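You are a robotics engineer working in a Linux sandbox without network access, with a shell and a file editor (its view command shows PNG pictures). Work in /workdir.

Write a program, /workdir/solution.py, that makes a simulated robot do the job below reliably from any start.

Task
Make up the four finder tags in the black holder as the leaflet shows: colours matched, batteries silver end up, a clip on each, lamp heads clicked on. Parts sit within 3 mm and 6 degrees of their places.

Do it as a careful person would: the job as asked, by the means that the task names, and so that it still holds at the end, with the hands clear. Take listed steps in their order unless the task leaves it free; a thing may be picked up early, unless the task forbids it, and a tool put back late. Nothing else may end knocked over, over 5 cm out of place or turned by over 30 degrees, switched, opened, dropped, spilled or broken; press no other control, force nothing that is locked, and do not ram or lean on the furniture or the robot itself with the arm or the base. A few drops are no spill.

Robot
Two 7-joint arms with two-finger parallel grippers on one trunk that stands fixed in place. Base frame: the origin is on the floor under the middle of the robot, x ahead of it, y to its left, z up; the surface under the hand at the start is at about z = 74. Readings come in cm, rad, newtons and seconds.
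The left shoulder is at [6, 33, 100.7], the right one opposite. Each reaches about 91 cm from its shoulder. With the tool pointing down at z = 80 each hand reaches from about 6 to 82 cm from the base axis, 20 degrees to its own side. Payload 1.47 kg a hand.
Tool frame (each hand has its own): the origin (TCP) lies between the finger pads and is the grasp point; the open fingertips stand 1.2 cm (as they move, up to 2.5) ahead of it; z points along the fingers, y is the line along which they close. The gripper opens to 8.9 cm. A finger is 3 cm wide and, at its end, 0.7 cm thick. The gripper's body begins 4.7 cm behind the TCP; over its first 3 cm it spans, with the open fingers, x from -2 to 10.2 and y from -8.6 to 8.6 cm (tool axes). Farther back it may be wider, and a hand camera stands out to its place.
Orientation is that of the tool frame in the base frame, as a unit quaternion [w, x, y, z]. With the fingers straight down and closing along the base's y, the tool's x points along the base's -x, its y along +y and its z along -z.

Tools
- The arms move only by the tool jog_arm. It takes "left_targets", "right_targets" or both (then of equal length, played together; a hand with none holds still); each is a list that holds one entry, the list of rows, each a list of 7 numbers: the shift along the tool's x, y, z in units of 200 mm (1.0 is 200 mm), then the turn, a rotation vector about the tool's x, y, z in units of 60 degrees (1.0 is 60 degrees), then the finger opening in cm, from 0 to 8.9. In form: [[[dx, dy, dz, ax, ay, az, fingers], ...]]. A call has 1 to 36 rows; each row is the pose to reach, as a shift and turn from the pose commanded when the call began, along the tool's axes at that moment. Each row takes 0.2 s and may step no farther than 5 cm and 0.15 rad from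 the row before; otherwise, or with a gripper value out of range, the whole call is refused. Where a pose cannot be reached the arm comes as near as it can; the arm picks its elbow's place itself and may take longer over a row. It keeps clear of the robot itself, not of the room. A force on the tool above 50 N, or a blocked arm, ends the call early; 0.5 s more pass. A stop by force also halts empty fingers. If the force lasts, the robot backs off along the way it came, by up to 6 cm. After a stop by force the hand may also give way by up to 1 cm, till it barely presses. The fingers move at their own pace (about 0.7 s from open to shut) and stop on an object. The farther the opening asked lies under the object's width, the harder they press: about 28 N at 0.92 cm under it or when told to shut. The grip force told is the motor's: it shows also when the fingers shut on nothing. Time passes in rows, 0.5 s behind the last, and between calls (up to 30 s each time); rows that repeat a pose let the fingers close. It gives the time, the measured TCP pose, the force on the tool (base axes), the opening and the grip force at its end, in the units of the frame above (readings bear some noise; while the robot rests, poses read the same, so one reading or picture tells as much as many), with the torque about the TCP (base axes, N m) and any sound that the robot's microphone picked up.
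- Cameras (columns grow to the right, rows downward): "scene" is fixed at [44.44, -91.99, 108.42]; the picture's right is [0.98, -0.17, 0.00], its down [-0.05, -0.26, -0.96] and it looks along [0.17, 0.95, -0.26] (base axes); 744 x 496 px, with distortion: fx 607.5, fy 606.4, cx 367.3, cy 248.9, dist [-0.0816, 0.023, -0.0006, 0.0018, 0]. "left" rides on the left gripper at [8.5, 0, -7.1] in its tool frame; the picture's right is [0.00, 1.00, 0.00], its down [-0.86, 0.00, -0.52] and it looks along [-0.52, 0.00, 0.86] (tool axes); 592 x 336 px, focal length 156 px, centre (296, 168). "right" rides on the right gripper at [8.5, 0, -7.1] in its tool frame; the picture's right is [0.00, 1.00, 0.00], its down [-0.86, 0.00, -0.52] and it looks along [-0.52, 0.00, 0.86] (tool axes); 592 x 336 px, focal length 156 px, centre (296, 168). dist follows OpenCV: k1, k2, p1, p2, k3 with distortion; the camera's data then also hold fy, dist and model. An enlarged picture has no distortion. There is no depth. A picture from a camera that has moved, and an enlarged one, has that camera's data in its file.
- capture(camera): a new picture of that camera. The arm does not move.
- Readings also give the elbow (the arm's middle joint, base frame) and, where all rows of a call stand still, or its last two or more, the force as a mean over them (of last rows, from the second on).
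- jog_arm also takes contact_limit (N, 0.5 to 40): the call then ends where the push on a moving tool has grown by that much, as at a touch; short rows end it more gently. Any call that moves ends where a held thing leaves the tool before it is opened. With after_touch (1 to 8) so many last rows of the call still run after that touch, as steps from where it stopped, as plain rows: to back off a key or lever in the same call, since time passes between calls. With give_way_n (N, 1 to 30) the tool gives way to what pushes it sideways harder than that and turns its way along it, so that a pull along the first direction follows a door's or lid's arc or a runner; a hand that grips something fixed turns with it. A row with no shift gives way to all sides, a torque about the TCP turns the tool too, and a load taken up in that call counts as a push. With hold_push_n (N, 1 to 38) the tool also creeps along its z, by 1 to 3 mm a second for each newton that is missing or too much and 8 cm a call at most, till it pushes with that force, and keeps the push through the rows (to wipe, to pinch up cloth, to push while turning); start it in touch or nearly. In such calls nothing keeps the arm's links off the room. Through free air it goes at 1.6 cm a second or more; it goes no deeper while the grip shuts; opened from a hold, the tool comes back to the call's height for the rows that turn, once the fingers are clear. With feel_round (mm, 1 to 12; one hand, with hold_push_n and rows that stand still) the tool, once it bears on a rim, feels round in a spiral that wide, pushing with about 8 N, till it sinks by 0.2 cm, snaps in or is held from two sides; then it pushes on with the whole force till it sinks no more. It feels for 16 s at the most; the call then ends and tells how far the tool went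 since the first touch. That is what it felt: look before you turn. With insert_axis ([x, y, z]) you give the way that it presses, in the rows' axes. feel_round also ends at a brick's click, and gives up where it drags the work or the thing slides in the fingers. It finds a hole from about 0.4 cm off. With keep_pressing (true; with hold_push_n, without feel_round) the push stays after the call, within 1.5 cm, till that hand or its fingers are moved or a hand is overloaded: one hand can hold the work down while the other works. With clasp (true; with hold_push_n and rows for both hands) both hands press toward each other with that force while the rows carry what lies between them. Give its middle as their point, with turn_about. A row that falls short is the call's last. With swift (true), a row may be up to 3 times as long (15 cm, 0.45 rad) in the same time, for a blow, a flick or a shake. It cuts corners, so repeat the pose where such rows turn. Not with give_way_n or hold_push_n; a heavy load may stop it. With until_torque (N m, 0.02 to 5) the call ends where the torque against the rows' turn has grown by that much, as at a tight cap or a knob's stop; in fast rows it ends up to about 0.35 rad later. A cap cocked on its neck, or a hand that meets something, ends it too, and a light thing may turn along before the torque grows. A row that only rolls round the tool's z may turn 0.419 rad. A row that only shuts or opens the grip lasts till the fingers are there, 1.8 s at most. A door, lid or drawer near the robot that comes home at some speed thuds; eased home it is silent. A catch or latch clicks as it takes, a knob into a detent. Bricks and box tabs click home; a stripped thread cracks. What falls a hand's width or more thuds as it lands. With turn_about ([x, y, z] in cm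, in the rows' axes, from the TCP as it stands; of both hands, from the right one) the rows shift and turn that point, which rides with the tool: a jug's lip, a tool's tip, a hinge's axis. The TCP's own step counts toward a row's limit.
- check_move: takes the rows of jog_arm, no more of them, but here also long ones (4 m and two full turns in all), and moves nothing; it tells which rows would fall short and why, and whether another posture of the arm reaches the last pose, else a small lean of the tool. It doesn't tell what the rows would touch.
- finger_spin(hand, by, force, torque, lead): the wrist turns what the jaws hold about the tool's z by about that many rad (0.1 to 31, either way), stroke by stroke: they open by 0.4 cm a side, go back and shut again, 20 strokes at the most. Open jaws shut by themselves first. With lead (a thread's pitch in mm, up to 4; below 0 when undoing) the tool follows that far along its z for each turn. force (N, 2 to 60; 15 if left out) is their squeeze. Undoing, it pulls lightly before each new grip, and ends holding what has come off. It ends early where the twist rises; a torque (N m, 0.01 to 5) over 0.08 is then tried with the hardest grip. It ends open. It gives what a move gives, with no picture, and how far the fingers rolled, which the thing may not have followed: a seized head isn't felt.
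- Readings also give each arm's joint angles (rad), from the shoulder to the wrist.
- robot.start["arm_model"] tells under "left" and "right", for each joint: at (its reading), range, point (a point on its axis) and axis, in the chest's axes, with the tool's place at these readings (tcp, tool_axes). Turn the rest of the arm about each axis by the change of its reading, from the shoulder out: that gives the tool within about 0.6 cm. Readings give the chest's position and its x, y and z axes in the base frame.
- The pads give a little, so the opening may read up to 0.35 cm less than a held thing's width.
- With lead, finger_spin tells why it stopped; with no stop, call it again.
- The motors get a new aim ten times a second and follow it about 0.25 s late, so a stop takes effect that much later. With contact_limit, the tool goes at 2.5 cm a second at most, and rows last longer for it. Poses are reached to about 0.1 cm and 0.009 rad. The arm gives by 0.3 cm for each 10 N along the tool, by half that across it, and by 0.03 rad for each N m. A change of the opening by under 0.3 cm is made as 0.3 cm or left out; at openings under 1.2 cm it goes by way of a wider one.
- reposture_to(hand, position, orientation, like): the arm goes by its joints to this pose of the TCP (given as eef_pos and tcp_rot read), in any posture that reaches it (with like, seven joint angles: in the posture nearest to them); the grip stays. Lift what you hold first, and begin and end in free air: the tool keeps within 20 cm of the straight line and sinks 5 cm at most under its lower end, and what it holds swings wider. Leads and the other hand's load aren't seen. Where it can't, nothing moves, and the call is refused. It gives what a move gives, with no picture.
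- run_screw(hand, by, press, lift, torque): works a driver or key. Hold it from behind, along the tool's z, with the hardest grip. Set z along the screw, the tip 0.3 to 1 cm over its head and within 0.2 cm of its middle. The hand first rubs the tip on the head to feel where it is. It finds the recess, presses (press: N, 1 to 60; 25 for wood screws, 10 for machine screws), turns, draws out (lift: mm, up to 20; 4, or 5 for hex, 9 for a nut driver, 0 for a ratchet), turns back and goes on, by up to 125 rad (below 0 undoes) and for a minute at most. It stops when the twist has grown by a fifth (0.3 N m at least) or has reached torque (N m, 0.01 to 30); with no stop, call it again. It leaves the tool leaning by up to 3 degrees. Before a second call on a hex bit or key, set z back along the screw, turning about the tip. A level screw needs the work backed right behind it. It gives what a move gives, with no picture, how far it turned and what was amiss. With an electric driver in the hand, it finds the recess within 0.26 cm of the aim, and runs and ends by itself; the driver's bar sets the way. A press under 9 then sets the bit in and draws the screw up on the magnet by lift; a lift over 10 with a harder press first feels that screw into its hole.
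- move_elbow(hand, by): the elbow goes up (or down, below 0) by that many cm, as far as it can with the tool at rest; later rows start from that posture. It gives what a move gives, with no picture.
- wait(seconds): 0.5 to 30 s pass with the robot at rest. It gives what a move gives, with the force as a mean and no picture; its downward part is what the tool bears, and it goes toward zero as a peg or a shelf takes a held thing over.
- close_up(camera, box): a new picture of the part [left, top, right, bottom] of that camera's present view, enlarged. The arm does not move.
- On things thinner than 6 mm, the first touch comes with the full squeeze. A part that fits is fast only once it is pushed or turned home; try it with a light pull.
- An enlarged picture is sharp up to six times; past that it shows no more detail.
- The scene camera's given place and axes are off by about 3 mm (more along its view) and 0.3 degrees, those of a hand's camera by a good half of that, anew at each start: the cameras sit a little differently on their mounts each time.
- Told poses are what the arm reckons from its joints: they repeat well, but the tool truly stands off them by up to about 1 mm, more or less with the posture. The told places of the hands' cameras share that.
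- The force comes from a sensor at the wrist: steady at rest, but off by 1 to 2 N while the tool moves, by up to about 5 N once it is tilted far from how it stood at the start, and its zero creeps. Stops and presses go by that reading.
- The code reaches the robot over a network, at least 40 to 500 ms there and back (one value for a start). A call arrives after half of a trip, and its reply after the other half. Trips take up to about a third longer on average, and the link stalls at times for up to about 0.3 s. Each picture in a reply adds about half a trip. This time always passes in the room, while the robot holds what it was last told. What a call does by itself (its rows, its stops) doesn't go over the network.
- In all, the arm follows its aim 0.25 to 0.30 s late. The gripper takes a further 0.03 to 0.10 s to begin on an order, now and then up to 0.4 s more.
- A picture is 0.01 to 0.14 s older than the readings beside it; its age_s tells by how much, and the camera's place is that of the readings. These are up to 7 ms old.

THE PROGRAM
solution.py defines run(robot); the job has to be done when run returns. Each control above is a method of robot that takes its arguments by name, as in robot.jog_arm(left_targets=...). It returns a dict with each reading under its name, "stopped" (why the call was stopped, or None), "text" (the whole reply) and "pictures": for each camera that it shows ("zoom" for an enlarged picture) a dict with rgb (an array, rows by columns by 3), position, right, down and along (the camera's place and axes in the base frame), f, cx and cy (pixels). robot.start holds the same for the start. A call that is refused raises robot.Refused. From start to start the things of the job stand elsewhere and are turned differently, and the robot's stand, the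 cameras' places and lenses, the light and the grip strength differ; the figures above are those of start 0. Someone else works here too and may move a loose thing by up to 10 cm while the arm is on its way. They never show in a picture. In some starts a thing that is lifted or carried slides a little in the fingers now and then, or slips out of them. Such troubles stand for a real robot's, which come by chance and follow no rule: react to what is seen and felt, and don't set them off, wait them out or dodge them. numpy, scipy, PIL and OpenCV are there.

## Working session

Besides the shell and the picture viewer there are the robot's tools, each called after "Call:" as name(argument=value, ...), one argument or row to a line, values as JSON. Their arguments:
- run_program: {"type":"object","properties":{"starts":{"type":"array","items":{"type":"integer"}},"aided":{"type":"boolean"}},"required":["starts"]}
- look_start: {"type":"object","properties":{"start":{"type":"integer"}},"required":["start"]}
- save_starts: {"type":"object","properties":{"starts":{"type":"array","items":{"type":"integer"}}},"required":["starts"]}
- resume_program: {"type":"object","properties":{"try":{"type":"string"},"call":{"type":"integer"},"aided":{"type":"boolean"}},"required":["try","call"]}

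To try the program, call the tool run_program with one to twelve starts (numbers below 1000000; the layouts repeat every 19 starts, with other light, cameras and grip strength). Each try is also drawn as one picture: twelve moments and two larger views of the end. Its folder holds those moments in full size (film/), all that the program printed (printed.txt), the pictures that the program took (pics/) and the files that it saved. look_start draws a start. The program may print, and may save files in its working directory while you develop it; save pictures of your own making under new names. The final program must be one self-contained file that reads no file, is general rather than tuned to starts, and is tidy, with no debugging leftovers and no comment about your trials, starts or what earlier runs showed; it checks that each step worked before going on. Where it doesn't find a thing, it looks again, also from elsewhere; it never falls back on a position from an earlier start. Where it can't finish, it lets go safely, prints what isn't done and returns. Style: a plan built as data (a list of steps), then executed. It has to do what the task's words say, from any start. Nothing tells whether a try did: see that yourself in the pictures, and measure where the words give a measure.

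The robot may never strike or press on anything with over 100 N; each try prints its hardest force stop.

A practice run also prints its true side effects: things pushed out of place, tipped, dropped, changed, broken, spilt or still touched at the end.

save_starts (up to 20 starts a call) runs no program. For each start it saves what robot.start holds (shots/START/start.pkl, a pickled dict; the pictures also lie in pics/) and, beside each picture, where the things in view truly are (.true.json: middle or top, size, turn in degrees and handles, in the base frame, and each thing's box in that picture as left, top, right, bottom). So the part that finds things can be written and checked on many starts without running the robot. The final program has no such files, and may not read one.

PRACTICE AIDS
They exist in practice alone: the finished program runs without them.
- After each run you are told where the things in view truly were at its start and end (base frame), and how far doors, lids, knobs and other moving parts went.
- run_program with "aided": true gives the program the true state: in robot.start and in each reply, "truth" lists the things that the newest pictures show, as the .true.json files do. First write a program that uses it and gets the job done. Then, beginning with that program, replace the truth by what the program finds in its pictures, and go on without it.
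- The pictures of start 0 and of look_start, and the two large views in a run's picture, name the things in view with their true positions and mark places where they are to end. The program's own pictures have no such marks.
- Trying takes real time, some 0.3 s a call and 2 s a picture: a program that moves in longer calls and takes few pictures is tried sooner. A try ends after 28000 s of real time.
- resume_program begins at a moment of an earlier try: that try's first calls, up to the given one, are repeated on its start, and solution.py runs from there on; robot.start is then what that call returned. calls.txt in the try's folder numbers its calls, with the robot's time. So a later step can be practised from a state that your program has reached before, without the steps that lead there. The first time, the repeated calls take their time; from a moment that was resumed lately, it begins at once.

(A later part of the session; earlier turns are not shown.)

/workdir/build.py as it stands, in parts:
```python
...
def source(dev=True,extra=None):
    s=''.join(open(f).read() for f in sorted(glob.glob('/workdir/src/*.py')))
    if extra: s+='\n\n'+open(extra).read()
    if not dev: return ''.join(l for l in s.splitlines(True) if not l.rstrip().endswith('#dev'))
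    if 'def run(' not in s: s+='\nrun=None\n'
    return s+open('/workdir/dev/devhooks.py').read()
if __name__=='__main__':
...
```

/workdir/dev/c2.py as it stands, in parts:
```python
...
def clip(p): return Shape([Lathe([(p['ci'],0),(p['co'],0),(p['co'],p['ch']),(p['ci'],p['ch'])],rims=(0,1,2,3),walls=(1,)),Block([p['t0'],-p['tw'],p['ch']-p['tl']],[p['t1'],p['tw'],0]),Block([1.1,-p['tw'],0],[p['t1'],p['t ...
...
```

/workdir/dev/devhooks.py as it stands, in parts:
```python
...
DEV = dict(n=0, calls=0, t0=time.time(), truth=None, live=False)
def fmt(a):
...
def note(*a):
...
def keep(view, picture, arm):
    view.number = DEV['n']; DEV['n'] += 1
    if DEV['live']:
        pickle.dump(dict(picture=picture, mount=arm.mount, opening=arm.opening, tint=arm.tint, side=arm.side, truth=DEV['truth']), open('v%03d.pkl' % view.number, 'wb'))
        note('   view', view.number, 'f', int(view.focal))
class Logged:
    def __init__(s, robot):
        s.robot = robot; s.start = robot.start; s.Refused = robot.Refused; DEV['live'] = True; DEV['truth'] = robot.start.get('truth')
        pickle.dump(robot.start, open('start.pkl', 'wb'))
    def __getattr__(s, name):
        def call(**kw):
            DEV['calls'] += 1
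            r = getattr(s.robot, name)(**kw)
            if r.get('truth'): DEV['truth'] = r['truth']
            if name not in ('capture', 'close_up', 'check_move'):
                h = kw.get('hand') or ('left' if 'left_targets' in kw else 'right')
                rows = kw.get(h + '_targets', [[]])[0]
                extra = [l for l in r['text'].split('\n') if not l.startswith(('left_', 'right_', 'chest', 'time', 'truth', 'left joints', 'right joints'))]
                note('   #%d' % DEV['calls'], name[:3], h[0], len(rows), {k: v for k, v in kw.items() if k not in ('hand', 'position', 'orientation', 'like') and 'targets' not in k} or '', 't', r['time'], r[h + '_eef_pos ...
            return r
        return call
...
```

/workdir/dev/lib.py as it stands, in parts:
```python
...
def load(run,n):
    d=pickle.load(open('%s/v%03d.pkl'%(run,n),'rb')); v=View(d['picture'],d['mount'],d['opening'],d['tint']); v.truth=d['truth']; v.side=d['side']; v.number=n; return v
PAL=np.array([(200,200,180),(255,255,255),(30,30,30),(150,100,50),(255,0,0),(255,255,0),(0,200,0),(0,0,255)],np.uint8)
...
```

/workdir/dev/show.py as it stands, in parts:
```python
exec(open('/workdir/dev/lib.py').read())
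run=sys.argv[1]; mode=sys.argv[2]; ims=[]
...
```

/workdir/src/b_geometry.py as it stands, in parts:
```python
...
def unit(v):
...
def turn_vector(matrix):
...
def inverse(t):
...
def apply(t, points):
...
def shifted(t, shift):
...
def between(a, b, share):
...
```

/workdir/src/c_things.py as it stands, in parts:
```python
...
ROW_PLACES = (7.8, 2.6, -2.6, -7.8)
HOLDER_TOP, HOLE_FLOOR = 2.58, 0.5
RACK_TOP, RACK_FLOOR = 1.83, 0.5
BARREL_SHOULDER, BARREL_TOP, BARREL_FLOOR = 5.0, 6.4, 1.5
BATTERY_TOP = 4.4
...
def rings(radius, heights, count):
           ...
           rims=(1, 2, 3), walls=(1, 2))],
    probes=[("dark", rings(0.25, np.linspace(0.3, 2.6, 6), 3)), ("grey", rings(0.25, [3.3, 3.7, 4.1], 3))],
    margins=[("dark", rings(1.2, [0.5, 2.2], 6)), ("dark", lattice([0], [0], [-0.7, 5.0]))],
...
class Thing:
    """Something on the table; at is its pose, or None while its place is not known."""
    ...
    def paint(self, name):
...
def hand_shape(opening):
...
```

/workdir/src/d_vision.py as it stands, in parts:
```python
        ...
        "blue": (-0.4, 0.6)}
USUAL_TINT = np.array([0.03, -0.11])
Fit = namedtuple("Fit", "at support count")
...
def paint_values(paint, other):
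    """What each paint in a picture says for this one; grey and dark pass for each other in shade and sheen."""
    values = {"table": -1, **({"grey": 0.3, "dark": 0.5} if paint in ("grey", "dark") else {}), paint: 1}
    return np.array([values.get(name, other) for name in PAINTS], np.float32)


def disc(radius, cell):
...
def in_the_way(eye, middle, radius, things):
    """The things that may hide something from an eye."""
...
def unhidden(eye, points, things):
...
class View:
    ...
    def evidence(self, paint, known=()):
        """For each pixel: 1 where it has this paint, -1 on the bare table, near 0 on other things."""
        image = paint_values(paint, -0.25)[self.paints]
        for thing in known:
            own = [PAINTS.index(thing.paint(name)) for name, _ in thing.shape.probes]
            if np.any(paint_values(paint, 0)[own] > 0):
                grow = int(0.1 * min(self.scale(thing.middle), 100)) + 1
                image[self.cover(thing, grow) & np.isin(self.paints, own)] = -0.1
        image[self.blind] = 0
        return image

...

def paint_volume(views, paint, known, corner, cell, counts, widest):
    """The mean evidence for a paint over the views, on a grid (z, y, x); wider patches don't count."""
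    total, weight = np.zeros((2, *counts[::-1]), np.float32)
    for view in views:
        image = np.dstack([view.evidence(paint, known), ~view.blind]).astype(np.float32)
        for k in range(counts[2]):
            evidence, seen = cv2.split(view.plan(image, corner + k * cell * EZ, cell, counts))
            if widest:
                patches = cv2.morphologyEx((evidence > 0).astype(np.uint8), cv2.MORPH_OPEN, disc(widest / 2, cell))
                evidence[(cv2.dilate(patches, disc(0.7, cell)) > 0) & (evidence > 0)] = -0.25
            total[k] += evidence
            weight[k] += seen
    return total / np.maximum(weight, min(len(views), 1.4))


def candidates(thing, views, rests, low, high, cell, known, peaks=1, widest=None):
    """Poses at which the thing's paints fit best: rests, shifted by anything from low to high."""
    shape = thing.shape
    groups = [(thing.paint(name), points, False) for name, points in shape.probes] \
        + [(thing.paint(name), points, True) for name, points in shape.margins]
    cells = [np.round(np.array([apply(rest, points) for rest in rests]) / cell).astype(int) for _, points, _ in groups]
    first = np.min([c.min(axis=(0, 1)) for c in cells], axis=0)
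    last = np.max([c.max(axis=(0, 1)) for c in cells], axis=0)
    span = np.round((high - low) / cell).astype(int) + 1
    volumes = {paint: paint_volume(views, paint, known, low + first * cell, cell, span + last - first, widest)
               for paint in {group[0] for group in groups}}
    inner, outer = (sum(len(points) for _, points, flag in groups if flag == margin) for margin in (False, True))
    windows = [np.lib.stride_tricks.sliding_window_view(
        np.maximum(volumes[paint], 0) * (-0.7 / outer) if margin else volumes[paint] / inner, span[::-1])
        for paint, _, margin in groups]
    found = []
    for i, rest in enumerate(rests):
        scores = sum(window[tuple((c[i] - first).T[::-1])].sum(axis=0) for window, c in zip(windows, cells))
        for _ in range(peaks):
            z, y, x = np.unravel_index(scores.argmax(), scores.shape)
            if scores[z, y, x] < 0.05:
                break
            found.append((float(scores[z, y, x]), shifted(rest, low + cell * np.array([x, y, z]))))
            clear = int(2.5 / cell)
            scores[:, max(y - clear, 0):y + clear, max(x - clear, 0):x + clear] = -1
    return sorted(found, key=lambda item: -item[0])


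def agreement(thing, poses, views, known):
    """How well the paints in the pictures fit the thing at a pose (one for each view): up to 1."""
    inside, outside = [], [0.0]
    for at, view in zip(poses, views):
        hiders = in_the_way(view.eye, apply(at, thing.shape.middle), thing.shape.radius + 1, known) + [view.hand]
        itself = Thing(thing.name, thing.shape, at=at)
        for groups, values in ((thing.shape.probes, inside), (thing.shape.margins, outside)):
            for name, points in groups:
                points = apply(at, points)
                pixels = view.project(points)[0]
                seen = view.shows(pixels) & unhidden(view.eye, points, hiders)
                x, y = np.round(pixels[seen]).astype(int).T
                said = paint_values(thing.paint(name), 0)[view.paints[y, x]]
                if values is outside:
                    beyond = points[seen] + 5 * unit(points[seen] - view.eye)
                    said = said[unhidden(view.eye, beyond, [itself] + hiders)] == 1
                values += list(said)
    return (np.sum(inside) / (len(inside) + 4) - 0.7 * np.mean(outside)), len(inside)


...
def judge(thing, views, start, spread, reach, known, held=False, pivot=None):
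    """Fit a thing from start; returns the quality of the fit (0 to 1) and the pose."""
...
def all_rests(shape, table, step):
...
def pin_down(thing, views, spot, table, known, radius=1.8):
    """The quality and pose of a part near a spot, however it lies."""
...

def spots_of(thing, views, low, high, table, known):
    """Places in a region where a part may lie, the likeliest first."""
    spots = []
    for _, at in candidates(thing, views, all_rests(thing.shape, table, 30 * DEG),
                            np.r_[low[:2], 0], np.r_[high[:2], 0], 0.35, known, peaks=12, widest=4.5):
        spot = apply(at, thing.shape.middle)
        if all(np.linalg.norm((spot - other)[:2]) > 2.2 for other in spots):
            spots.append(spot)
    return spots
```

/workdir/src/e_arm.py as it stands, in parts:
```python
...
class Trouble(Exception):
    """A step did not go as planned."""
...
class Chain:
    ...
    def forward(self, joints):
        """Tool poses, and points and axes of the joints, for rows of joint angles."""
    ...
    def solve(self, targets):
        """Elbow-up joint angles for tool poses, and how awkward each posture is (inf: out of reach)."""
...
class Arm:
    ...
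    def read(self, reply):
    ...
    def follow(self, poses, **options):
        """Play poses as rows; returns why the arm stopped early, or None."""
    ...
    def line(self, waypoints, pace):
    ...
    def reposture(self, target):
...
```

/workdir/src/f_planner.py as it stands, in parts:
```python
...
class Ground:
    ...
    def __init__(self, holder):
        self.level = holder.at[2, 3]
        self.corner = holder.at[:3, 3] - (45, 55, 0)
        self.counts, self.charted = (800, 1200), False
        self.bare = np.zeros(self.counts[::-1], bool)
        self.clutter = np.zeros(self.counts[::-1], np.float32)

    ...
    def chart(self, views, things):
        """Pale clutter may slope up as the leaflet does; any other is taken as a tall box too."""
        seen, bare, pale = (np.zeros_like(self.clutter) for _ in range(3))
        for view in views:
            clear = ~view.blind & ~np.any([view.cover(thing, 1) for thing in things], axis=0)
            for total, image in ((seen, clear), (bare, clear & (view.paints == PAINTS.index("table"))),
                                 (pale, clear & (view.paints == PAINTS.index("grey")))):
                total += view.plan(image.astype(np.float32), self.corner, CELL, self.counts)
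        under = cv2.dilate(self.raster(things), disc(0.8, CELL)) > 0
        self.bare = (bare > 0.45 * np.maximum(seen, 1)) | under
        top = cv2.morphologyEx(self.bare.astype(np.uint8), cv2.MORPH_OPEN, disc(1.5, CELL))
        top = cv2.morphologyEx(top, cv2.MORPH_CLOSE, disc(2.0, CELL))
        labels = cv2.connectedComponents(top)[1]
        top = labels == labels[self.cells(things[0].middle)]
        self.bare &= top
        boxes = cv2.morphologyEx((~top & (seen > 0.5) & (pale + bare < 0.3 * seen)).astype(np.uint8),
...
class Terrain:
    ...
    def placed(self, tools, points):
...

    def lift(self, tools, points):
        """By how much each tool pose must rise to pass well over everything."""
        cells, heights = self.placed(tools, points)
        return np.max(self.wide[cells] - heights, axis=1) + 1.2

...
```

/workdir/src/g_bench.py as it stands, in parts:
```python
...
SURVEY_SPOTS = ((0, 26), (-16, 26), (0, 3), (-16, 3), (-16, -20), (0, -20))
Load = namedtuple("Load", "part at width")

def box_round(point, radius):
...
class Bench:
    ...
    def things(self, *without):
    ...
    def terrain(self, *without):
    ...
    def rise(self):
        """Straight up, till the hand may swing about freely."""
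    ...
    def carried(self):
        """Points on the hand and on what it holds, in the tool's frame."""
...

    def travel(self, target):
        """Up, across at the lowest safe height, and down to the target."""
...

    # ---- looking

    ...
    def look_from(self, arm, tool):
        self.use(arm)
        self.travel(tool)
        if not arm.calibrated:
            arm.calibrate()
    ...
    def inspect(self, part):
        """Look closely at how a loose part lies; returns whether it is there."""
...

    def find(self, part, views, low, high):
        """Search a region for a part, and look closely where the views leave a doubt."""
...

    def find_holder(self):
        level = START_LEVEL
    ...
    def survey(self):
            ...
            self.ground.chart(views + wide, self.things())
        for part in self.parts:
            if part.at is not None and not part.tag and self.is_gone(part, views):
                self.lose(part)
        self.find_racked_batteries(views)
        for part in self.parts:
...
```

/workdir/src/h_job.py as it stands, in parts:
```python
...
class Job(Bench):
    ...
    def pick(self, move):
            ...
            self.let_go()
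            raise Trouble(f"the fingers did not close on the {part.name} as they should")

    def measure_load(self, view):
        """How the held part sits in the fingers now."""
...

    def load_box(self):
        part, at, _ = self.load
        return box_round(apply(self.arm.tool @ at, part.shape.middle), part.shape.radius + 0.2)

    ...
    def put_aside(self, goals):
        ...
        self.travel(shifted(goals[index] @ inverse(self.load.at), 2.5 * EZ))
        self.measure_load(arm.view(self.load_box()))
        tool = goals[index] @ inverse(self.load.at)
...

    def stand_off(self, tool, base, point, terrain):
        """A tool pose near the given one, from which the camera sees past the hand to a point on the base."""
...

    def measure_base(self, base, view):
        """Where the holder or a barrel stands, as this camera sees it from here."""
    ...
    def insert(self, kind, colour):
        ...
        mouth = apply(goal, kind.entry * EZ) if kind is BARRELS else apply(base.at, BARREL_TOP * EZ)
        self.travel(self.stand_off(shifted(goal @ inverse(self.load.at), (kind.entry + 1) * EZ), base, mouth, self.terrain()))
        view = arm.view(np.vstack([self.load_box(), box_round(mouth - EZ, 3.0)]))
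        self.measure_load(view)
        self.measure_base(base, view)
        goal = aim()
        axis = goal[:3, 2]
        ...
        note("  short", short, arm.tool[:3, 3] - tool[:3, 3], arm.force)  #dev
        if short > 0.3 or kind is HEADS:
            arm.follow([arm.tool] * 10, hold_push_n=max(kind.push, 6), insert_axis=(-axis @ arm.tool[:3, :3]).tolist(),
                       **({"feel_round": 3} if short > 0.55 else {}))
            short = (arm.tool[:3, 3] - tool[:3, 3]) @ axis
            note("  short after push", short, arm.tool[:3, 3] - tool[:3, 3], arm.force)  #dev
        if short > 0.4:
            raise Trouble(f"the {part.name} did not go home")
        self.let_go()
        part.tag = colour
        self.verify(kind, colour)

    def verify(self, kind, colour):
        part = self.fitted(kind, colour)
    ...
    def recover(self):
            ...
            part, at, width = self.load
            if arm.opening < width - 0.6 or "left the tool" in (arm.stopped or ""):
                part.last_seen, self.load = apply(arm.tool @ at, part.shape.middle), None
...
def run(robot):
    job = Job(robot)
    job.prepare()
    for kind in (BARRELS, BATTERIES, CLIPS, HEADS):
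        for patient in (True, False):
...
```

```bash
cd /workdir
python - <<'E'
import re
def sub(f,a,b,n=1):
    s=open(f).read(); assert s.count(a)>=1,(f,a); open(f,'w').write(s.replace(a,b) if n==0 else s.replace(a,b,n))
C,D,A,F,G,H=['src/'+x+'.py' for x in 'c_things d_vision e_arm f_planner g_bench h_job'.split()]
sub(C,"HOLDER_TOP, HOLE_FLOOR = 2.58, 0.5","HOLDER_TOP, HOLE_FLOOR = 2.58, 0.6")
sub(C,"5.0, 6.4, 1.5","5.0, 6.4, 2.8")
sub(C,'("grey", rings(0.25, [3.3, 3.7, 4.1], 3))','("silver", rings(0.25, [3.3, 3.75, 3.95, 4.15], 3))')
# paints
sub(D,'''    """What each paint in a picture says for this one; grey and dark pass for each other in shade and sheen."""
    values = {"table": -1, **({"grey": 0.3, "dark": 0.5} if paint in ("grey", "dark") else {}), paint: 1}
''','''    """What each paint in a picture says for this one, allowing for shade, sheen and mirroring."""
    values = {"table": -1, paint: 1, **LOOKALIKES.get(paint, {})}
''')
sub(D,'USUAL_TINT =','LOOKALIKES = {"grey": {"dark": 0.5}, "dark": {"grey": 0.3}, "silver": {"grey": 1, "dark": 0.6, "table": -0.2}}\nUSUAL_TINT =')
sub(D,'''            own = [PAINTS.index(thing.paint(name)) for name, _ in thing.shape.probes]
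''','''            own = [paint_values(thing.paint(name), 0).argmax() for name, _ in thing.shape.probes]
''')
sub(D,'''def paint_volume(views, paint, known, corner, cell, counts, widest):
    """The mean evidence for a paint over the views, on a grid (z, y, x); wider patches don't count."""''','''def paint_volume(views, paint, known, corner, cell, counts, ground):
    """The mean evidence for a paint over the views, on a grid (z, y, x); only the table's top counts."""''')
sub(D,'''            if widest:
                patches = cv2.morphologyEx((evidence > 0).astype(np.uint8), cv2.MORPH_OPEN, disc(widest / 2, cell))
                evidence[(cv2.dilate(patches, disc(0.7, cell)) > 0) & (evidence > 0)] = -0.25
''','')
sub(D,'''    return total / np.maximum(weight, min(len(views), 1.4))
''','''    if ground:
        grid = corner[:2] + cell * np.dstack(np.meshgrid(np.arange(counts[0]), np.arange(counts[1])))
        total[:, ~ground.top[ground.cells(grid)]] = -0.25
    return total / np.maximum(weight, min(len(views), 1.4))
''')
sub(D,"peaks=1, widest=None):","peaks=1, ground=None):")
sub(D,"span + last - first, widest)","span + last - first, ground)")
sub(D,"def spots_of(thing, views, low, high, table, known):","def spots_of(thing, views, low, high, ground, known):")
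sub(D,"all_rests(thing.shape, table, 30 * DEG),","all_rests(thing.shape, ground.level, 30 * DEG),")
sub(D,"peaks=12, widest=4.5)","peaks=12, ground=ground)")
sub(D,'''        hiders = in_the_way(view.eye, apply(at, thing.shape.middle), thing.shape.radius + 1, known) + [view.hand]
        itself = Thing(thing.name, thing.shape, at=at)
''','''        itself = Thing(thing.name, thing.shape, at=at)
        far = itself.middle + 25 * unit(itself.middle - view.eye)
        hiders = in_the_way(view.eye, far, thing.shape.radius + 3, known) + [view.hand]
''')
sub(D,"beyond = points[seen] + 5 * unit","beyond = points[seen] + 25 * unit")
sub(F,'''        self.bare = np.zeros(self.counts[::-1], bool)
''','''        self.top, self.bare = np.zeros((2, *self.counts[::-1]), bool)
''')
sub(F,"        top = labels == labels[self.cells(things[0].middle)]\n","        self.top = top = labels == labels[self.cells(things[0].middle)]\n")
# find
s=open(G).read()
a=s.index("    def find(self, part"); b=s.index("    def find_holder")
s=s[:a]+'''    def find(self, like, views, low, high):
        """Search a region for the missing parts like this one, and look closely where the views leave a doubt."""
        missing = [part for part in self.parts if part.name == like.name and part.at is None]
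        doubtful = []
        for spot in spots_of(like, views, low, high, self.ground, self.things())[:6 + 2 * len(missing)]:
            quality, at = pin_down(like, views, spot, self.ground.level, self.things())
            note("find", like.name, spot, quality)  #dev
            if quality > 0.68:
                missing.pop(0).at = at
            elif quality > 0.35:
                doubtful.append((quality, at))
            if not missing:
                return
        for _, at in sorted(doubtful, key=lambda item: -item[0])[:len(missing) + 2]:
            if missing:
                missing[0].at = at
                if self.inspect(missing[0]):
                    missing.pop(0)

'''+s[b:]
s=s.replace('''        for part in self.parts:
            if part.at is None:
                self.find(part, views, low, high)
''','''        for part in {part.name: part for part in self.parts if part.at is None}.values():
            self.find(part, views, low, high)
''')
a=s.index("    def travel(self"); b=s.index("    # ---- looking")
s=s[:a]+'''    def route(self, target):
        """Poses that lead to right above the target, at the lowest safe height."""
        arm, points = self.arm, self.carried()
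        joints = arm.chain.solve(np.array([arm.tool, shifted(target, 3 * EZ)]))[0]
        distance, swing = gap(arm.tool, target)[0], np.abs(joints[1] - joints[0])
        shares = np.linspace(0, 1, int(max(distance / 2.5, swing.max() / 0.15)) + 2)
        route = np.array([between(arm.tool, target, share) for share in shares])
        if swing[6] > 1.5:
            swung = arm.chain.forward(joints[0] + np.outer(shares, joints[1] - joints[0]))[0]
            route[1:-1, :3, :3] = swung[1:-1, :3, :3]
        far = np.linalg.norm((target - arm.tool)[:2, 3]) > 12
        heights = route[:, 2, 3] + np.maximum(self.terrain().lift(route, points, TALLEST if far else 0), 0)
        heights = np.max([heights, np.r_[heights[1:], 0], np.r_[0, heights[:-1]]], axis=0)
        route[:, 2, 3] = np.minimum(np.maximum.accumulate(heights), np.maximum.accumulate(heights[::-1])[::-1])
        return route

    def travel(self, target, loosely=False):
        """Up, across and down to the target; a long way with an empty hand is gone by the joints."""
        arm = self.arm
        joints = arm.chain.solve(shifted(target, 3 * EZ)[None])[0][0]
        awkward = abs(arm.joints[2]) > 0.5 or abs(joints[0] - arm.joints[0]) > 0.45 or abs(joints[6]) > 2.2
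        if self.load or not awkward or gap(arm.tool, target)[0] < 3:
            try:
                return arm.go(*self.route(target), target, pace=2.5 if self.load else 4.0)
            except FellShort:
                note("  fell short; swing")  #dev
                pass
        self.swing_over(target)
        return arm.go(*self.route(target), target, pace=2.5 if self.load else 4.0, loosely=loosely)

    def swing_over(self, target):
        """Get into the usual posture, in free air above the target."""
        self.rise()
        lift = max(self.route(target)[:, 2, 3].max() + 5 - target[2, 3],
                   self.ground.level + 16 - apply(target, self.carried())[:, 2].min())
        inward = unit((self.arm.chain.points[0] - target[:3, 3]) * (1, 1, 0))
        above = np.array([shifted(target, lift * EZ + back * inward) for back in range(0, 25, 4)])
        self.arm.reposture(above[np.isfinite(self.arm.chain.solve(above)[1]).argmax()])

'''+s[b:]
s=s.replace("        self.travel(tool)\n        if not arm.calibrated","        self.travel(tool, loosely=True)\n        if not arm.calibrated")
s=s.replace('Load = namedtuple','TALLEST = BARREL_TOP\nLoad = namedtuple')
open(G,'w').write(s)
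sub(F,'''    def lift(self, tools, points):
        """By how much each tool pose must rise to pass well over everything."""
        cells, heights = self.placed(tools, points)
        return np.max(self.wide[cells] - heights, axis=1) + 1.2''','''    def lift(self, tools, points, unknown=0):
        """By how much each tool pose must rise to pass well over everything, and over unknown things so high."""
        cells, heights = self.placed(tools, points)
        return np.max(np.maximum(self.wide[cells], unknown) - heights, axis=1) + 1.2''')
s=open(H).read()
a=s.index("    def measure_load"); b=s.index("    def load_box")
s=s[:a]+'''    def measure_load(self):
        """How the held part sits in the fingers now."""
        part, at, width = self.load
        view = self.arm.view(self.load_box())
        quality, found = judge(part, [view], at, (0.12, 0.05, 0.12, 0.03, 0.05, 0.04), 0.2, self.things(), held=True)
        note("load", part.name, quality, np.array(part.last), apply(found, part.shape.middle) - apply(at, part.shape.middle), turn_vector(found[:3, :3] @ at[:3, :3].T) / DEG, held_truth(view, part, found))  #dev
        self.load = Load(part, found, width)

'''+s[b:]
s=s.replace("self.measure_load(arm.view(self.load_box()))","self.measure_load()")
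s=s.replace("part.shape.radius + 0.2)","part.shape.radius + 0.5)")
s=s.replace('''            raise Trouble(f"the fingers did not close on the {part.name} as they should")
''','''            raise Trouble(f"the fingers did not close on the {part.name} as they should")
        self.measure_load()
''')
a=s.index("    def stand_off"); b=s.index("    def measure_base")
s=s[:a]+'''    def stand_off(self, tool, base, mouth):
        """A tool pose near the given one that shows the base clearly, and the held part against the bare table."""
        part, at, width = self.load
        back = unit(np.cross(tool[:3, 1], EZ))
        poses = np.array([shifted(tool, up * EZ + away * back + side * tool[:3, 1])
                          for up, away, side in itertools.product((0, 3), (5, 0, -3, -6, -9), (0, -5, 5))])
        poses[:, 2, 3] += np.maximum(self.terrain().lift(poses, self.carried()), 0)
        costs = self.arm.chain.solve(poses)[1] + 0.1 * np.linalg.norm(poses[:, :3, 3] - tool[:3, 3], axis=1)
        for k, at_tool in enumerate(poses):
            eye, load = (at_tool @ self.arm.mount)[:3, 3], Thing("load", part.shape, at=at_tool @ at)
            hand = Thing("hand", hand_shape(round(width, 1)), at=at_tool)
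            edges = apply(base.at, base.shape.edges(apply(inverse(base.at), eye))[0])
            edges = edges[np.linalg.norm(edges - mouth, axis=1) < 4.5]
            costs[k] += 6 * (1 - unhidden(eye, edges, [hand, load] + in_the_way(eye, mouth, 3, self.things(base))).mean())
            rays = load.points[::17] - eye
            behind = eye + rays * ((self.ground.level - eye[2]) / np.minimum(rays[:, 2:], -0.1))
            bare = self.ground.bare[self.ground.cells(behind)] & unhidden(eye, behind, self.things()[:1])
            costs[k] += 2.5 * (1 - bare.mean())
        note("  stand off", poses[costs.argmin()][:3, 3] - tool[:3, 3], costs.min())  #dev
        return poses[costs.argmin()]

'''+s[b:]
s=s.replace('''base, mouth, self.terrain()))
        view = arm.view(np.vstack([self.load_box(), box_round(mouth - EZ, 3.0)]))
        self.measure_load(view)
        self.measure_base(base, view)
''','''base, mouth))
        self.measure_load()
        self.measure_base(base, arm.view(box_round(mouth - 1.5 * EZ, 4.5 if kind is BARRELS else 3.2)))
''')
s=s.replace('''        if short > 0.3 or kind is HEADS:
            arm.follow([arm.tool] * 10, hold_push_n=max(kind.push, 6), insert_axis=(-axis @ arm.tool[:3, :3]).tolist(),
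                       **({"feel_round": 3} if short > 0.55 else {}))
''','''        if short > 0.35:
            arm.follow([arm.tool] * 10, hold_push_n=8, insert_axis=(-axis @ arm.tool[:3, :3]).tolist(), feel_round=3)
''')
s=s.replace('''            raise Trouble(f"the {part.name} did not go home")
''','''            raise Trouble(f"the {part.name} did not go home")
        if kind is HEADS:
            part.clicked = self.press(axis)
''')
s=s.replace('''    def verify(self''','''    def press(self, axis):
        """Push in ever harder steps till a head snaps home; returns whether it was heard to."""
        arm, start = self.arm, self.arm.tool
        arm.follow(arm.line([shifted(start, -1.2 * axis)], 0.2), contact_limit=9)
        for _ in range(8):
            if "snap" in arm.text or arm.force @ axis > 28 or gap(arm.tool, start)[0] > 0.8:
                break
            arm.follow([shifted(arm.tool, -0.2 * axis)] * 2)
        return "snap" in arm.text

    def verify(self''')
s=s.replace('''            if arm.opening < width - 0.6 or "left the tool" in (arm.stopped or ""):''','''            arm.follow([arm.tool] * 2)
            if arm.opening < width - 0.6:''')
s=s.replace("    job = Job(robot)\n","    job = Job(robot)\n    DEV['job'] = job  #dev\n")
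open(H,'w').write(s)
sub('dev/devhooks.py',"side=arm.side, truth=DEV['truth'])","side=arm.side, truth=DEV['truth'], state=state())")
sub('dev/devhooks.py',"class Logged:",'''def state():
    j = DEV.get('job')
    return j and dict(at=[t.at for t in j.fixtures + j.parts], tag=[t.tag for t in j.fixtures + j.parts], load=j.load and (j.parts.index(j.load.part), j.load.at, j.load.width))
def held_truth(view, part, at):
    w = view.tool @ at; p = part.shape.points @ w[:3, :3].T + w[:3, 3]; c = apply(w, part.shape.middle)
    ts = [t for t in DEV['truth'] or () if t['name'].endswith(KINDS[part.shape].name)]
    if not ts: return ''
    t = min(ts, key=lambda t: np.linalg.norm(t['centre'] - c))
    return 'true-est(tool) ' + fmt((t['centre'] - c) @ view.tool[:3, :3]) + ' tilt %s vs %.1f' % (t['tilt'], np.degrees(np.arccos(np.clip(w[2, 2], -1, 1))))
class Logged:''')
sub('dev/lib.py',"v.side=d['side'];","v.side=d['side']; v.state=d.get('state');")
E
python build.py dev; cat dev/t3.py
```

```text
dev 1825 lines
exec(open('dev/t1.py').read().split("if __name__")[0])
def world(s):
    r='runs/007_start%d'%s; hx,hy,truth=pickle.load(open(r+'/station.pkl','rb')); t0=time.time()
    V=[load(r,n) for n in (0,4,6,10,11,12)]
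    for side,v0 in(('left',V[1]),('right',V[4])):
        tint=v0.tint_at(np.array([hx,hy,74])+lattice(np.arange(-20,5,.5),np.arange(-20,22,.5),[0]))
        for v in V:
            if v.side==side: v.tint=tint
    known=[Thing('holder',HOLDER,at=pose((hx,hy,74))),Thing('rack',RACK,at=pose((hx-11,hy+14.5,74))),Thing('pegs',PEG_BOARD,at=pose((hx-11,hy-14.5,74)))]
    for t in known: t.at=judge(t,V,t.at,ON_TABLE,.3,[])[1]
    for y in ROW_PLACES: known.append(Thing('batt',BATTERY,at=known[1].at@pose((0,y,RACK_FLOOR))))
    g=Ground(known[0]); g.chart(V,known); low,high=np.array((hx-29,hy-32,74)),np.array((hx+14,hy+46,74))
    for n,sh,cols in(('barrel',BARREL,COLOURS),('head',HEAD,COLOURS),('clip',CLIP,[None])):
        o=[]
        for c in cols:
            t=Thing(n,sh,c); sp=[p for p in spots_of(t,V,low,high,74,known) if g.clutter[g.cells(p)]<1]; need=1 if c else 4; R=[]
            for p in sp[:need+4]:
                R.append(pin_down(t,V,p,74,known))
                if sum(q>CLEAR_FIT for q,_ in R)>=need: break
            R.sort(key=lambda a:-a[0])
            for i,(q,at) in enumerate(R):
                t=Thing(n,sh,c,at); k=check(t,truth); o.append('%.2f'%q+(' '+k if ('BAD' in k or 'NONE' in k) and i<need else '')+('' if i<need else 'x'))
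                if i<need: known.append(t)
        print('  ',s,n,' | '.join(o),'%.1fs'%(time.time()-t0))
    g.chart(V,known)
    pickle.dump(([(t.name,t.colour,t.at) for t in known],g.bare,g.clutter),open('tmp/w%d.pkl'%s,'wb'))
    return g
ims=[]
for s in map(int,sys.argv[1:]):
    g=world(s); im=cv2.applyColorMap((g.clutter*11).astype(np.uint8),cv2.COLORMAP_JET)[...,::-1].copy(); im[g.bare]=200; ims.append(np.ascontiguousarray(im.transpose(1,0,2)[::-1,::-1]))
tile(ims,'tmp/a%s.png'%sys.argv[1],5,.25)
```

```bash
cd /workdir && sed -i 's/sp=\[p for p in spots_of(t,V,low,high,74,known) if g.clutter\[g.cells(p)\]<1\]/sp=spots_of(t,V,low,high,g,known)/; s/sp\[:need+4\]/sp[:2*need+6]/; s/sum(q>CLEAR_FIT for/sum(q>.68 for/' dev/t3.py && export OMP_NUM_THREADS=1 OPENBLAS_NUM_THREADS=1 && (python dev/t3.py 0 1 2 3 4 > tmp/o1.txt 2>&1 & python dev/t3.py 5 6 7 8 9 > tmp/o2.txt 2>&1; wait); cat tmp/o1.txt tmp/o2.txt | cut -c1-200
```

```text
   0 barrel 0.89 | 0.89 | 0.85 | 0.89 2.1s
   0 head 0.80 | 0.78 | 0.83 | 0.89 4.6s
   0 clip 0.86 | 0.83 | 0.76 | 0.71 | 0.56x | 0.30x 8.6s
   1 barrel 0.88 | 0.89 | 0.79 | 0.88 2.2s
   1 head 0.77 | 0.88 | 0.76 | 0.82 4.6s
   1 clip 0.84 | 0.81 | 0.76 | 0.61 [6.597 26.40 0.582] tilt 85/90 BAD | 0.58x | 0.41x | 0.40x | 0.39x | 0.38x | 0.37x | 0.37x | 0.37x | 0.37x | 0.34x 15.5s
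   2 barrel 0.85 | 0.83 | 0.86 | 0.84 2.5s
   2 head 0.81 | 0.77 | 0.78 | 0.86 5.0s
   2 clip 0.84 | 0.83 | 0.81 | 0.75 | 0.57x | 0.48x 8.2s
   3 barrel 0.90 | 0.84 | 0.82 | 0.87 2.3s
   3 head 0.78 | 0.77 | 0.79 | 0.73 5.2s
   3 clip 0.86 | 0.82 | 0.79 | 0.75 | 0.56x | 0.31x 7.9s
   4 barrel 0.90 | 0.81 | 0.85 | 0.79 2.2s
   4 head 0.72 | 0.88 | 0.85 | 0.88 5.5s
   4 clip 0.86 | 0.85 | 0.82 | 0.66 | 0.58x | 0.50x | 0.41x | 0.40x | 0.38x | 0.37x | 0.37x | 0.36x | 0.36x | 0.32x 16.4s
   5 barrel 0.87 | 0.86 | 0.85 | 0.88 2.2s
   5 head 0.84 | 0.71 | 0.79 | 0.81 4.8s
   5 clip 0.85 | 0.79 | 0.75 | 0.73 | 0.60x | 0.53x 8.6s
   6 barrel 0.82 | 0.85 | 0.76 | 0.80 2.0s
   6 head 0.78 | 0.73 | 0.84 | 0.84 4.6s
   6 clip 0.82 | 0.76 | 0.72 | 0.70 | 0.57x | 0.43x | 0.37x 11.2s
   7 barrel 0.83 | 0.90 | 0.88 | 0.86 2.4s
   7 head 0.79 | 0.59x | 0.58x | 0.55x | 0.86 | 0.83 | 0.76 5.4s
   7 clip 0.88 | 0.87 | 0.77 | 0.74 | 0.46x 7.6s
   8 barrel 0.87 | 0.90 | 0.85 | 0.89 2.4s
   8 head 0.85 | 0.75 | 0.81 | 0.86 4.3s
   8 clip 0.84 | 0.79 | 0.79 | 0.76 | 0.53x | 0.53x | 0.31x 7.9s
   9 barrel 0.86 | 0.93 | 0.85 | 0.89 2.3s
   9 head 0.84 | 0.86 | 0.82 | 0.85 4.7s
   9 clip 0.89 | 0.84 | 0.82 | 0.78 | 0.54x | 0.37x 7.5s
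```

Call:
run_program(
  starts=[8,4,3,12],
  aided=true,
)

```text
start 8: the program ran to its end; ended at 780 s after 478 calls; force stops 0; side effects: none; picture: runs/011_start8/film.png
truly, at the start (base frame, cm): tag barrel middle [65.5, 23.0, 77.2], turned -23.0 degrees; battery middle [51.1, 18.3, 76.7], turned -90.0 degrees; parcel clip middle [61.1, 16.3, 74.4], turned 153.0 degrees; tag barrel middle [48.8, -5.4, 77.2], turned 175.0 degrees; battery middle [51.1, 13.1, 76.7], turned -90.0 degrees; parcel clip middle [41.7, -20.8, 74.4], turned 136.0 degrees; tag barrel middle [56.2, 8.7, 77.2], turned -77.0 degrees; battery middle [51.1, 7.9, 76.7], turned -90.0 degrees; parcel clip middle [41.6, 2.7, 74.4], turned 177.0 degrees; tag barrel middle [40.7, 12.0, 77.2], turned -153.0 degrees; battery middle [51.1, 2.7, 76.7], turned -90.0 degrees; parcel clip middle [51.8, -32.2, 74.4], turned -40.0 degrees; lamp head middle [57.5, -16.0, 75.3], turned 49.0 degrees; lamp head middle [58.3, -32.6, 75.3], turned 98.0 degrees; lamp head middle [42.9, -30.6, 75.3], turned 129.0 degrees; lamp head middle [64.2, -29.6, 75.3], turned -53.0 degrees
truly, at the end (base frame, cm): tag barrel middle [62.1, 5.3, 77.8], turned -37.0 degrees; parcel clip middle [62.0, 5.3, 78.7], turned -88.0 degrees; tag barrel middle [62.1, -0.8, 77.8], turned -170.0 degrees; parcel clip middle [62.0, -7.1, 78.7], turned -92.0 degrees; tag barrel middle [62.1, -7.1, 77.8], turned -78.0 degrees; parcel clip middle [62.0, -0.8, 78.7], turned -88.0 degrees; tag barrel middle [62.1, -13.3, 77.8], turned 162.0 degrees; parcel clip middle [61.9, -13.2, 78.7], turned -89.0 degrees; lamp head middle [62.1, 5.3, 82.5], turned -137.0 degrees; lamp head middle [62.1, -0.8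, 82.5], turned 150.0 degrees; lamp head middle [62.1, -7.1, 82.5], turned 140.0 degrees; lamp head middle [62.1, -13.3, 82.5], turned 136.0 degrees; tag leaflet middle [81.8, -6.4, 87.3], turned -84.0 degrees; white plug middle [38.6, 43.0, 74.5], turned -180.0 degrees; yellow plug middle [46.8, 47.7, 74.6], turned -180.0 degrees; green plug middle [42.7, 33.6, 74.5], turned -180.0 degrees
   the clip can't be fitted as it is held
   the green lamp head has been moved

start 4: the program ran to its end; ended at 613 s after 475 calls; force stops 0; side effects: finder cell0 is still touched; picture: runs/011_start4/film.png
truly, at the start (base frame, cm): tag barrel middle [65.6, 17.2, 77.2], turned 119.0 degrees; battery middle [51.1, 18.3, 76.7], turned -90.0 degrees; parcel clip middle [56.8, 12.4, 74.4], turned 82.0 degrees; tag barrel middle [44.9, -6.7, 77.2], turned 152.0 degrees; battery middle [51.1, 13.1, 76.7], turned -90.0 degrees; parcel clip middle [69.0, -19.3, 74.4], turned -43.0 degrees; tag barrel middle [47.5, -13.3, 77.2], turned -163.0 degrees; battery middle [51.1, 7.9, 76.7], turned -90.0 degrees; parcel clip middle [50.4, -3.5, 74.4], turned 21.0 degrees; tag barrel middle [43.9, 1.2, 77.2], turned -12.0 degrees; battery middle [51.1, 2.7, 76.7], turned -90.0 degrees; parcel clip middle [65.3, -26.7, 74.4], turned -89.0 degrees; lamp head middle [38.8, -13.0, 75.3], turned -89.0 degrees; lamp head middle [40.6, -26.0, 75.3], turned 161.0 degrees; lamp head middle [47.1, -26.4, 75.3], turned -112.0 degrees; lamp head middle [46.4, -19.4, 75.3], turned -133.0 degrees
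truly, at the end (base frame, cm): tag barrel middle [62.1, 5.3, 77.8], turned 103.0 degrees; battery middle [38.3, 16.1, 134.0], turned -106.0 degrees; parcel clip middle [56.8, 12.4, 74.4], turned 82.0 degrees; tag barrel middle [62.1, -0.9, 77.8], turned 168.0 degrees; battery middle [62.1, -7.1, 79.6], turned -93.0 degrees; parcel clip middle [69.0, -19.3, 74.4], turned -43.0 degrees; tag barrel middle [62.1, -7.1, 77.8], turned 140.0 degrees; battery middle [62.2, 5.3, 79.6], turned -87.0 degrees; parcel clip middle [50.4, -3.5, 74.4], turned 21.0 degrees; tag barrel middle [62.1, -13.3, 77.8], turned -12.0 degrees; battery middle [62.1, -0.9, 79.6], turned -69.0 degrees; parcel clip middle [65.3, -26.7, 74.4], turned -89.0 degrees; lamp head middle [38.8, -13.0, 75.3], turned -89.0 degrees; lamp head middle [40.6, -26.0, 75.3], turned 161.0 degrees; lamp head middle [47.1, -26.4, 75.3], turned -112.0 degrees; lamp head middle [46.4, -19.4, 75.3], turned -133.0 degrees
 down
   there is no way to put the battery down
   there is no way to put the battery down
   there is no way to put the battery down
   there is no way to put the battery down
   there is no way to put the battery down
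   there is no way to put the battery down
   there is no way to put the battery down
   there is no way to put the battery down
   there is no way to put the battery down
   there is no way to put the battery down
   there is no way to put the battery down
   there is no way to put the battery down
   there is no way to put the battery down
   there is no way to put the battery down
   there is no way to put the battery down
   there is no way to put the battery down
   there is no way to put the battery down
   there is no way to put the battery down
   there is no way to put the battery down
   there is no way to put the battery down
   there is no way to put the battery down
   there is no way to put the battery down
   there is no way to put the battery down
   there is no way to put the battery down
   there is no way to put the battery down
   there is no way to put the battery down
   there is no way to put the battery down
   there is no way to put the battery down
   there is no way to put the battery down
   there is no way to put the battery down
   there is no way to put the battery down
   there is no way to put the battery down
   there is no way to put the battery down
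   there is no way to put the battery down
   there is no way to put the battery down
   there is no way to put the battery down
   there is no way to put the battery down
   there is no way to put the battery down
   there is no way to put the battery down
   there is no way to put the battery down
   there is no way to put the battery down
   there is no way to put the battery down
   there is no way to put the battery down
   there is no way to put the battery down
   there is no way to put the battery down
   there is no way to put the battery down
   there is no way to put the battery down
   there is no way to put the battery down
   there is no way to put the battery down
   there is no way to put the battery down
   there is no way to put the battery down
   there is no way to put the battery down
   there is no way to put the battery down
   there is no way to put the battery down
   there is no way to put the battery down
   there is no way to put the battery down
   there is no way to put the battery down
   there is no way to put the battery down

start 3: the program ran to its end; ended at 1343 s after 766 calls; force stops 0; side effects: none; picture: runs/011_start3/film.png
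truly, at the start (base frame, cm): tag barrel middle [35.2, 11.3, 77.2], turned 30.0 degrees; battery middle [46.1, 8.3, 76.7], turned -90.0 degrees; parcel clip middle [63.1, -36.9, 74.4], turned -89.0 degrees; tag barrel middle [48.0, -15.4, 77.2], turned 164.0 degrees; battery middle [46.1, 3.1, 76.7], turned -90.0 degrees; parcel clip middle [49.0, -35.7, 74.6], turned -49.0 degrees; tag barrel middle [44.8, -10.6, 77.2], turned 37.0 degrees; battery middle [46.1, -2.1, 76.7], turned -90.0 degrees; parcel clip middle [33.5, -13.1, 74.4], turned -2.0 degrees; tag barrel middle [35.2, -4.8, 77.2], turned -169.0 degrees; battery middle [46.1, -7.3, 76.7], turned -90.0 degrees; parcel clip middle [62.0, -29.5, 74.4], turned 63.0 degrees; lamp head middle [34.5, -30.9, 75.3], turned 0.0 degrees; lamp head middle [35.3, -39.3, 75.3], turned 127.0 degrees; lamp head middle [37.9, -20.7, 75.3], turned 114.0 degrees; lamp head middle [43.4, -40.2, 75.3], turned 81.0 degrees
truly, at the end (base frame, cm): tag barrel middle [57.2, -4.6, 77.8], turned 35.0 degrees; parcel clip middle [57.0, -17.1, 78.7], turned -87.0 degrees; tag barrel middle [57.1, -10.8, 77.8], turned 162.0 degrees; parcel clip middle [57.0, -23.3, 78.7], turned -89.0 degrees; tag barrel middle [57.2, -17.1, 77.8], turned 73.0 degrees; parcel clip middle [57.1, -4.6, 78.7], turned -85.0 degrees; tag barrel middle [57.1, -23.3, 77.8], turned 147.0 degrees; parcel clip middle [57.0, -10.8, 78.7], turned -90.0 degrees; lamp head middle [57.2, -4.6, 82.5], turned 132.0 degrees; lamp head middle [57.1, -10.8, 82.5], turned -165.0 degrees; lamp head middle [57.2, -17.1, 82.5], turned -78.0 degrees; lamp head middle [57.1, -23.3, 82.5], turned 168.0 degrees; tag leaflet middle [79.9, -13.1, 87.3], turned -84.0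 degrees; steel roller middle [50.8, -60.0, 76.4], turned 0.0 degrees; brake roller middle [56.5, -60.0, 76.4], turned 0.0 degrees; steel roller middle [62.0, -60.0, 76.4], turned 0.0 degrees
   the clip did not go home
   the clip did not go home
   the clip did not go home
   the clip did not go home
   the clip did not go home
   the clip did not go home
   the clip did not go home
   the clip did not go home
   the red lamp head did not go home
   the green lamp head did not go home

start 12: the program ran to its end; ended at 1211 s after 648 calls; force stops 0; side effects: none; picture: runs/011_start12/film.png
truly, at the start (base frame, cm): tag barrel middle [42.1, 25.8, 77.2], turned 83.0 degrees; battery middle [46.1, 13.3, 76.7], turned -90.0 degrees; parcel clip middle [49.8, -9.5, 74.4], turned -109.0 degrees; tag barrel middle [41.5, -5.3, 77.2], turned -7.0 degrees; battery middle [46.1, 8.1, 76.7], turned -90.0 degrees; parcel clip middle [39.2, -33.8, 74.4], turned -88.0 degrees; tag barrel middle [50.3, -14.7, 77.2], turned 122.0 degrees; battery middle [46.1, 2.9, 76.7], turned -90.0 degrees; parcel clip middle [51.7, -28.0, 74.4], turned 143.0 degrees; tag barrel middle [41.7, 20.3, 77.2], turned 59.0 degrees; battery middle [46.1, -2.3, 76.7], turned -90.0 degrees; parcel clip middle [58.2, -29.6, 74.4], turned -5.0 degrees; lamp head middle [34.3, -19.6, 75.3], turned -129.0 degrees; lamp head middle [33.6, -25.9, 75.3], turned 93.0 degrees; lamp head middle [34.0, 0.7, 75.3], turned -40.0 degrees; lamp head middle [39.7, -13.5, 75.3], turned 154.0 degrees
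truly, at the end (base frame, cm): tag barrel middle [57.1, 0.3, 77.8], turned 70.0 degrees; parcel clip middle [57.0, 0.3, 78.7], turned -91.0 degrees; tag barrel middle [57.1, -5.9, 77.8], turned -9.0 degrees; parcel clip middle [57.0, -18.4, 78.7], turned -92.0 degrees; tag barrel middle [57.1, -12.1, 77.8], turned 79.0 degrees; battery middle [57.1, 0.3, 79.6], turned -75.0 degrees; parcel clip middle [57.0, -12.1, 78.7], turned -92.0 degrees; tag barrel middle [57.1, -18.3, 77.8], turned 90.0 degrees; parcel clip middle [57.0, -5.9, 78.7], turned -102.0 degrees; lamp head middle [57.1, 0.3, 82.5], turned 170.0 degrees; lamp head middle [57.1, -5.9, 82.5], turned -150.0 degrees; lamp head middle [57.1, -12.1, 82.5], turned -145.0 degrees; lamp head middle [57.1, -18.3, 82.5], turned -128.0 degrees; tag leaflet middle [75.1, -3.9, 87.3], turned -82.0 degrees; steel roller middle [50.7, -55.0, 76.4], turned 0.0 degrees; purple plug middle [45.9, 30.9, 74.5], turned -180.0 degrees
   the battery does not lie as it did
   the clip did not go home
   the clip did not go home
   the clip can't be fitted as it is held
   the clip did not go home
   the left arm was stopped: stopped in row 5 (left hand): the held thing left the tool; the commanded pose is now the measured one
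   the green lamp head did not go home
   the green lamp head did not go home
```

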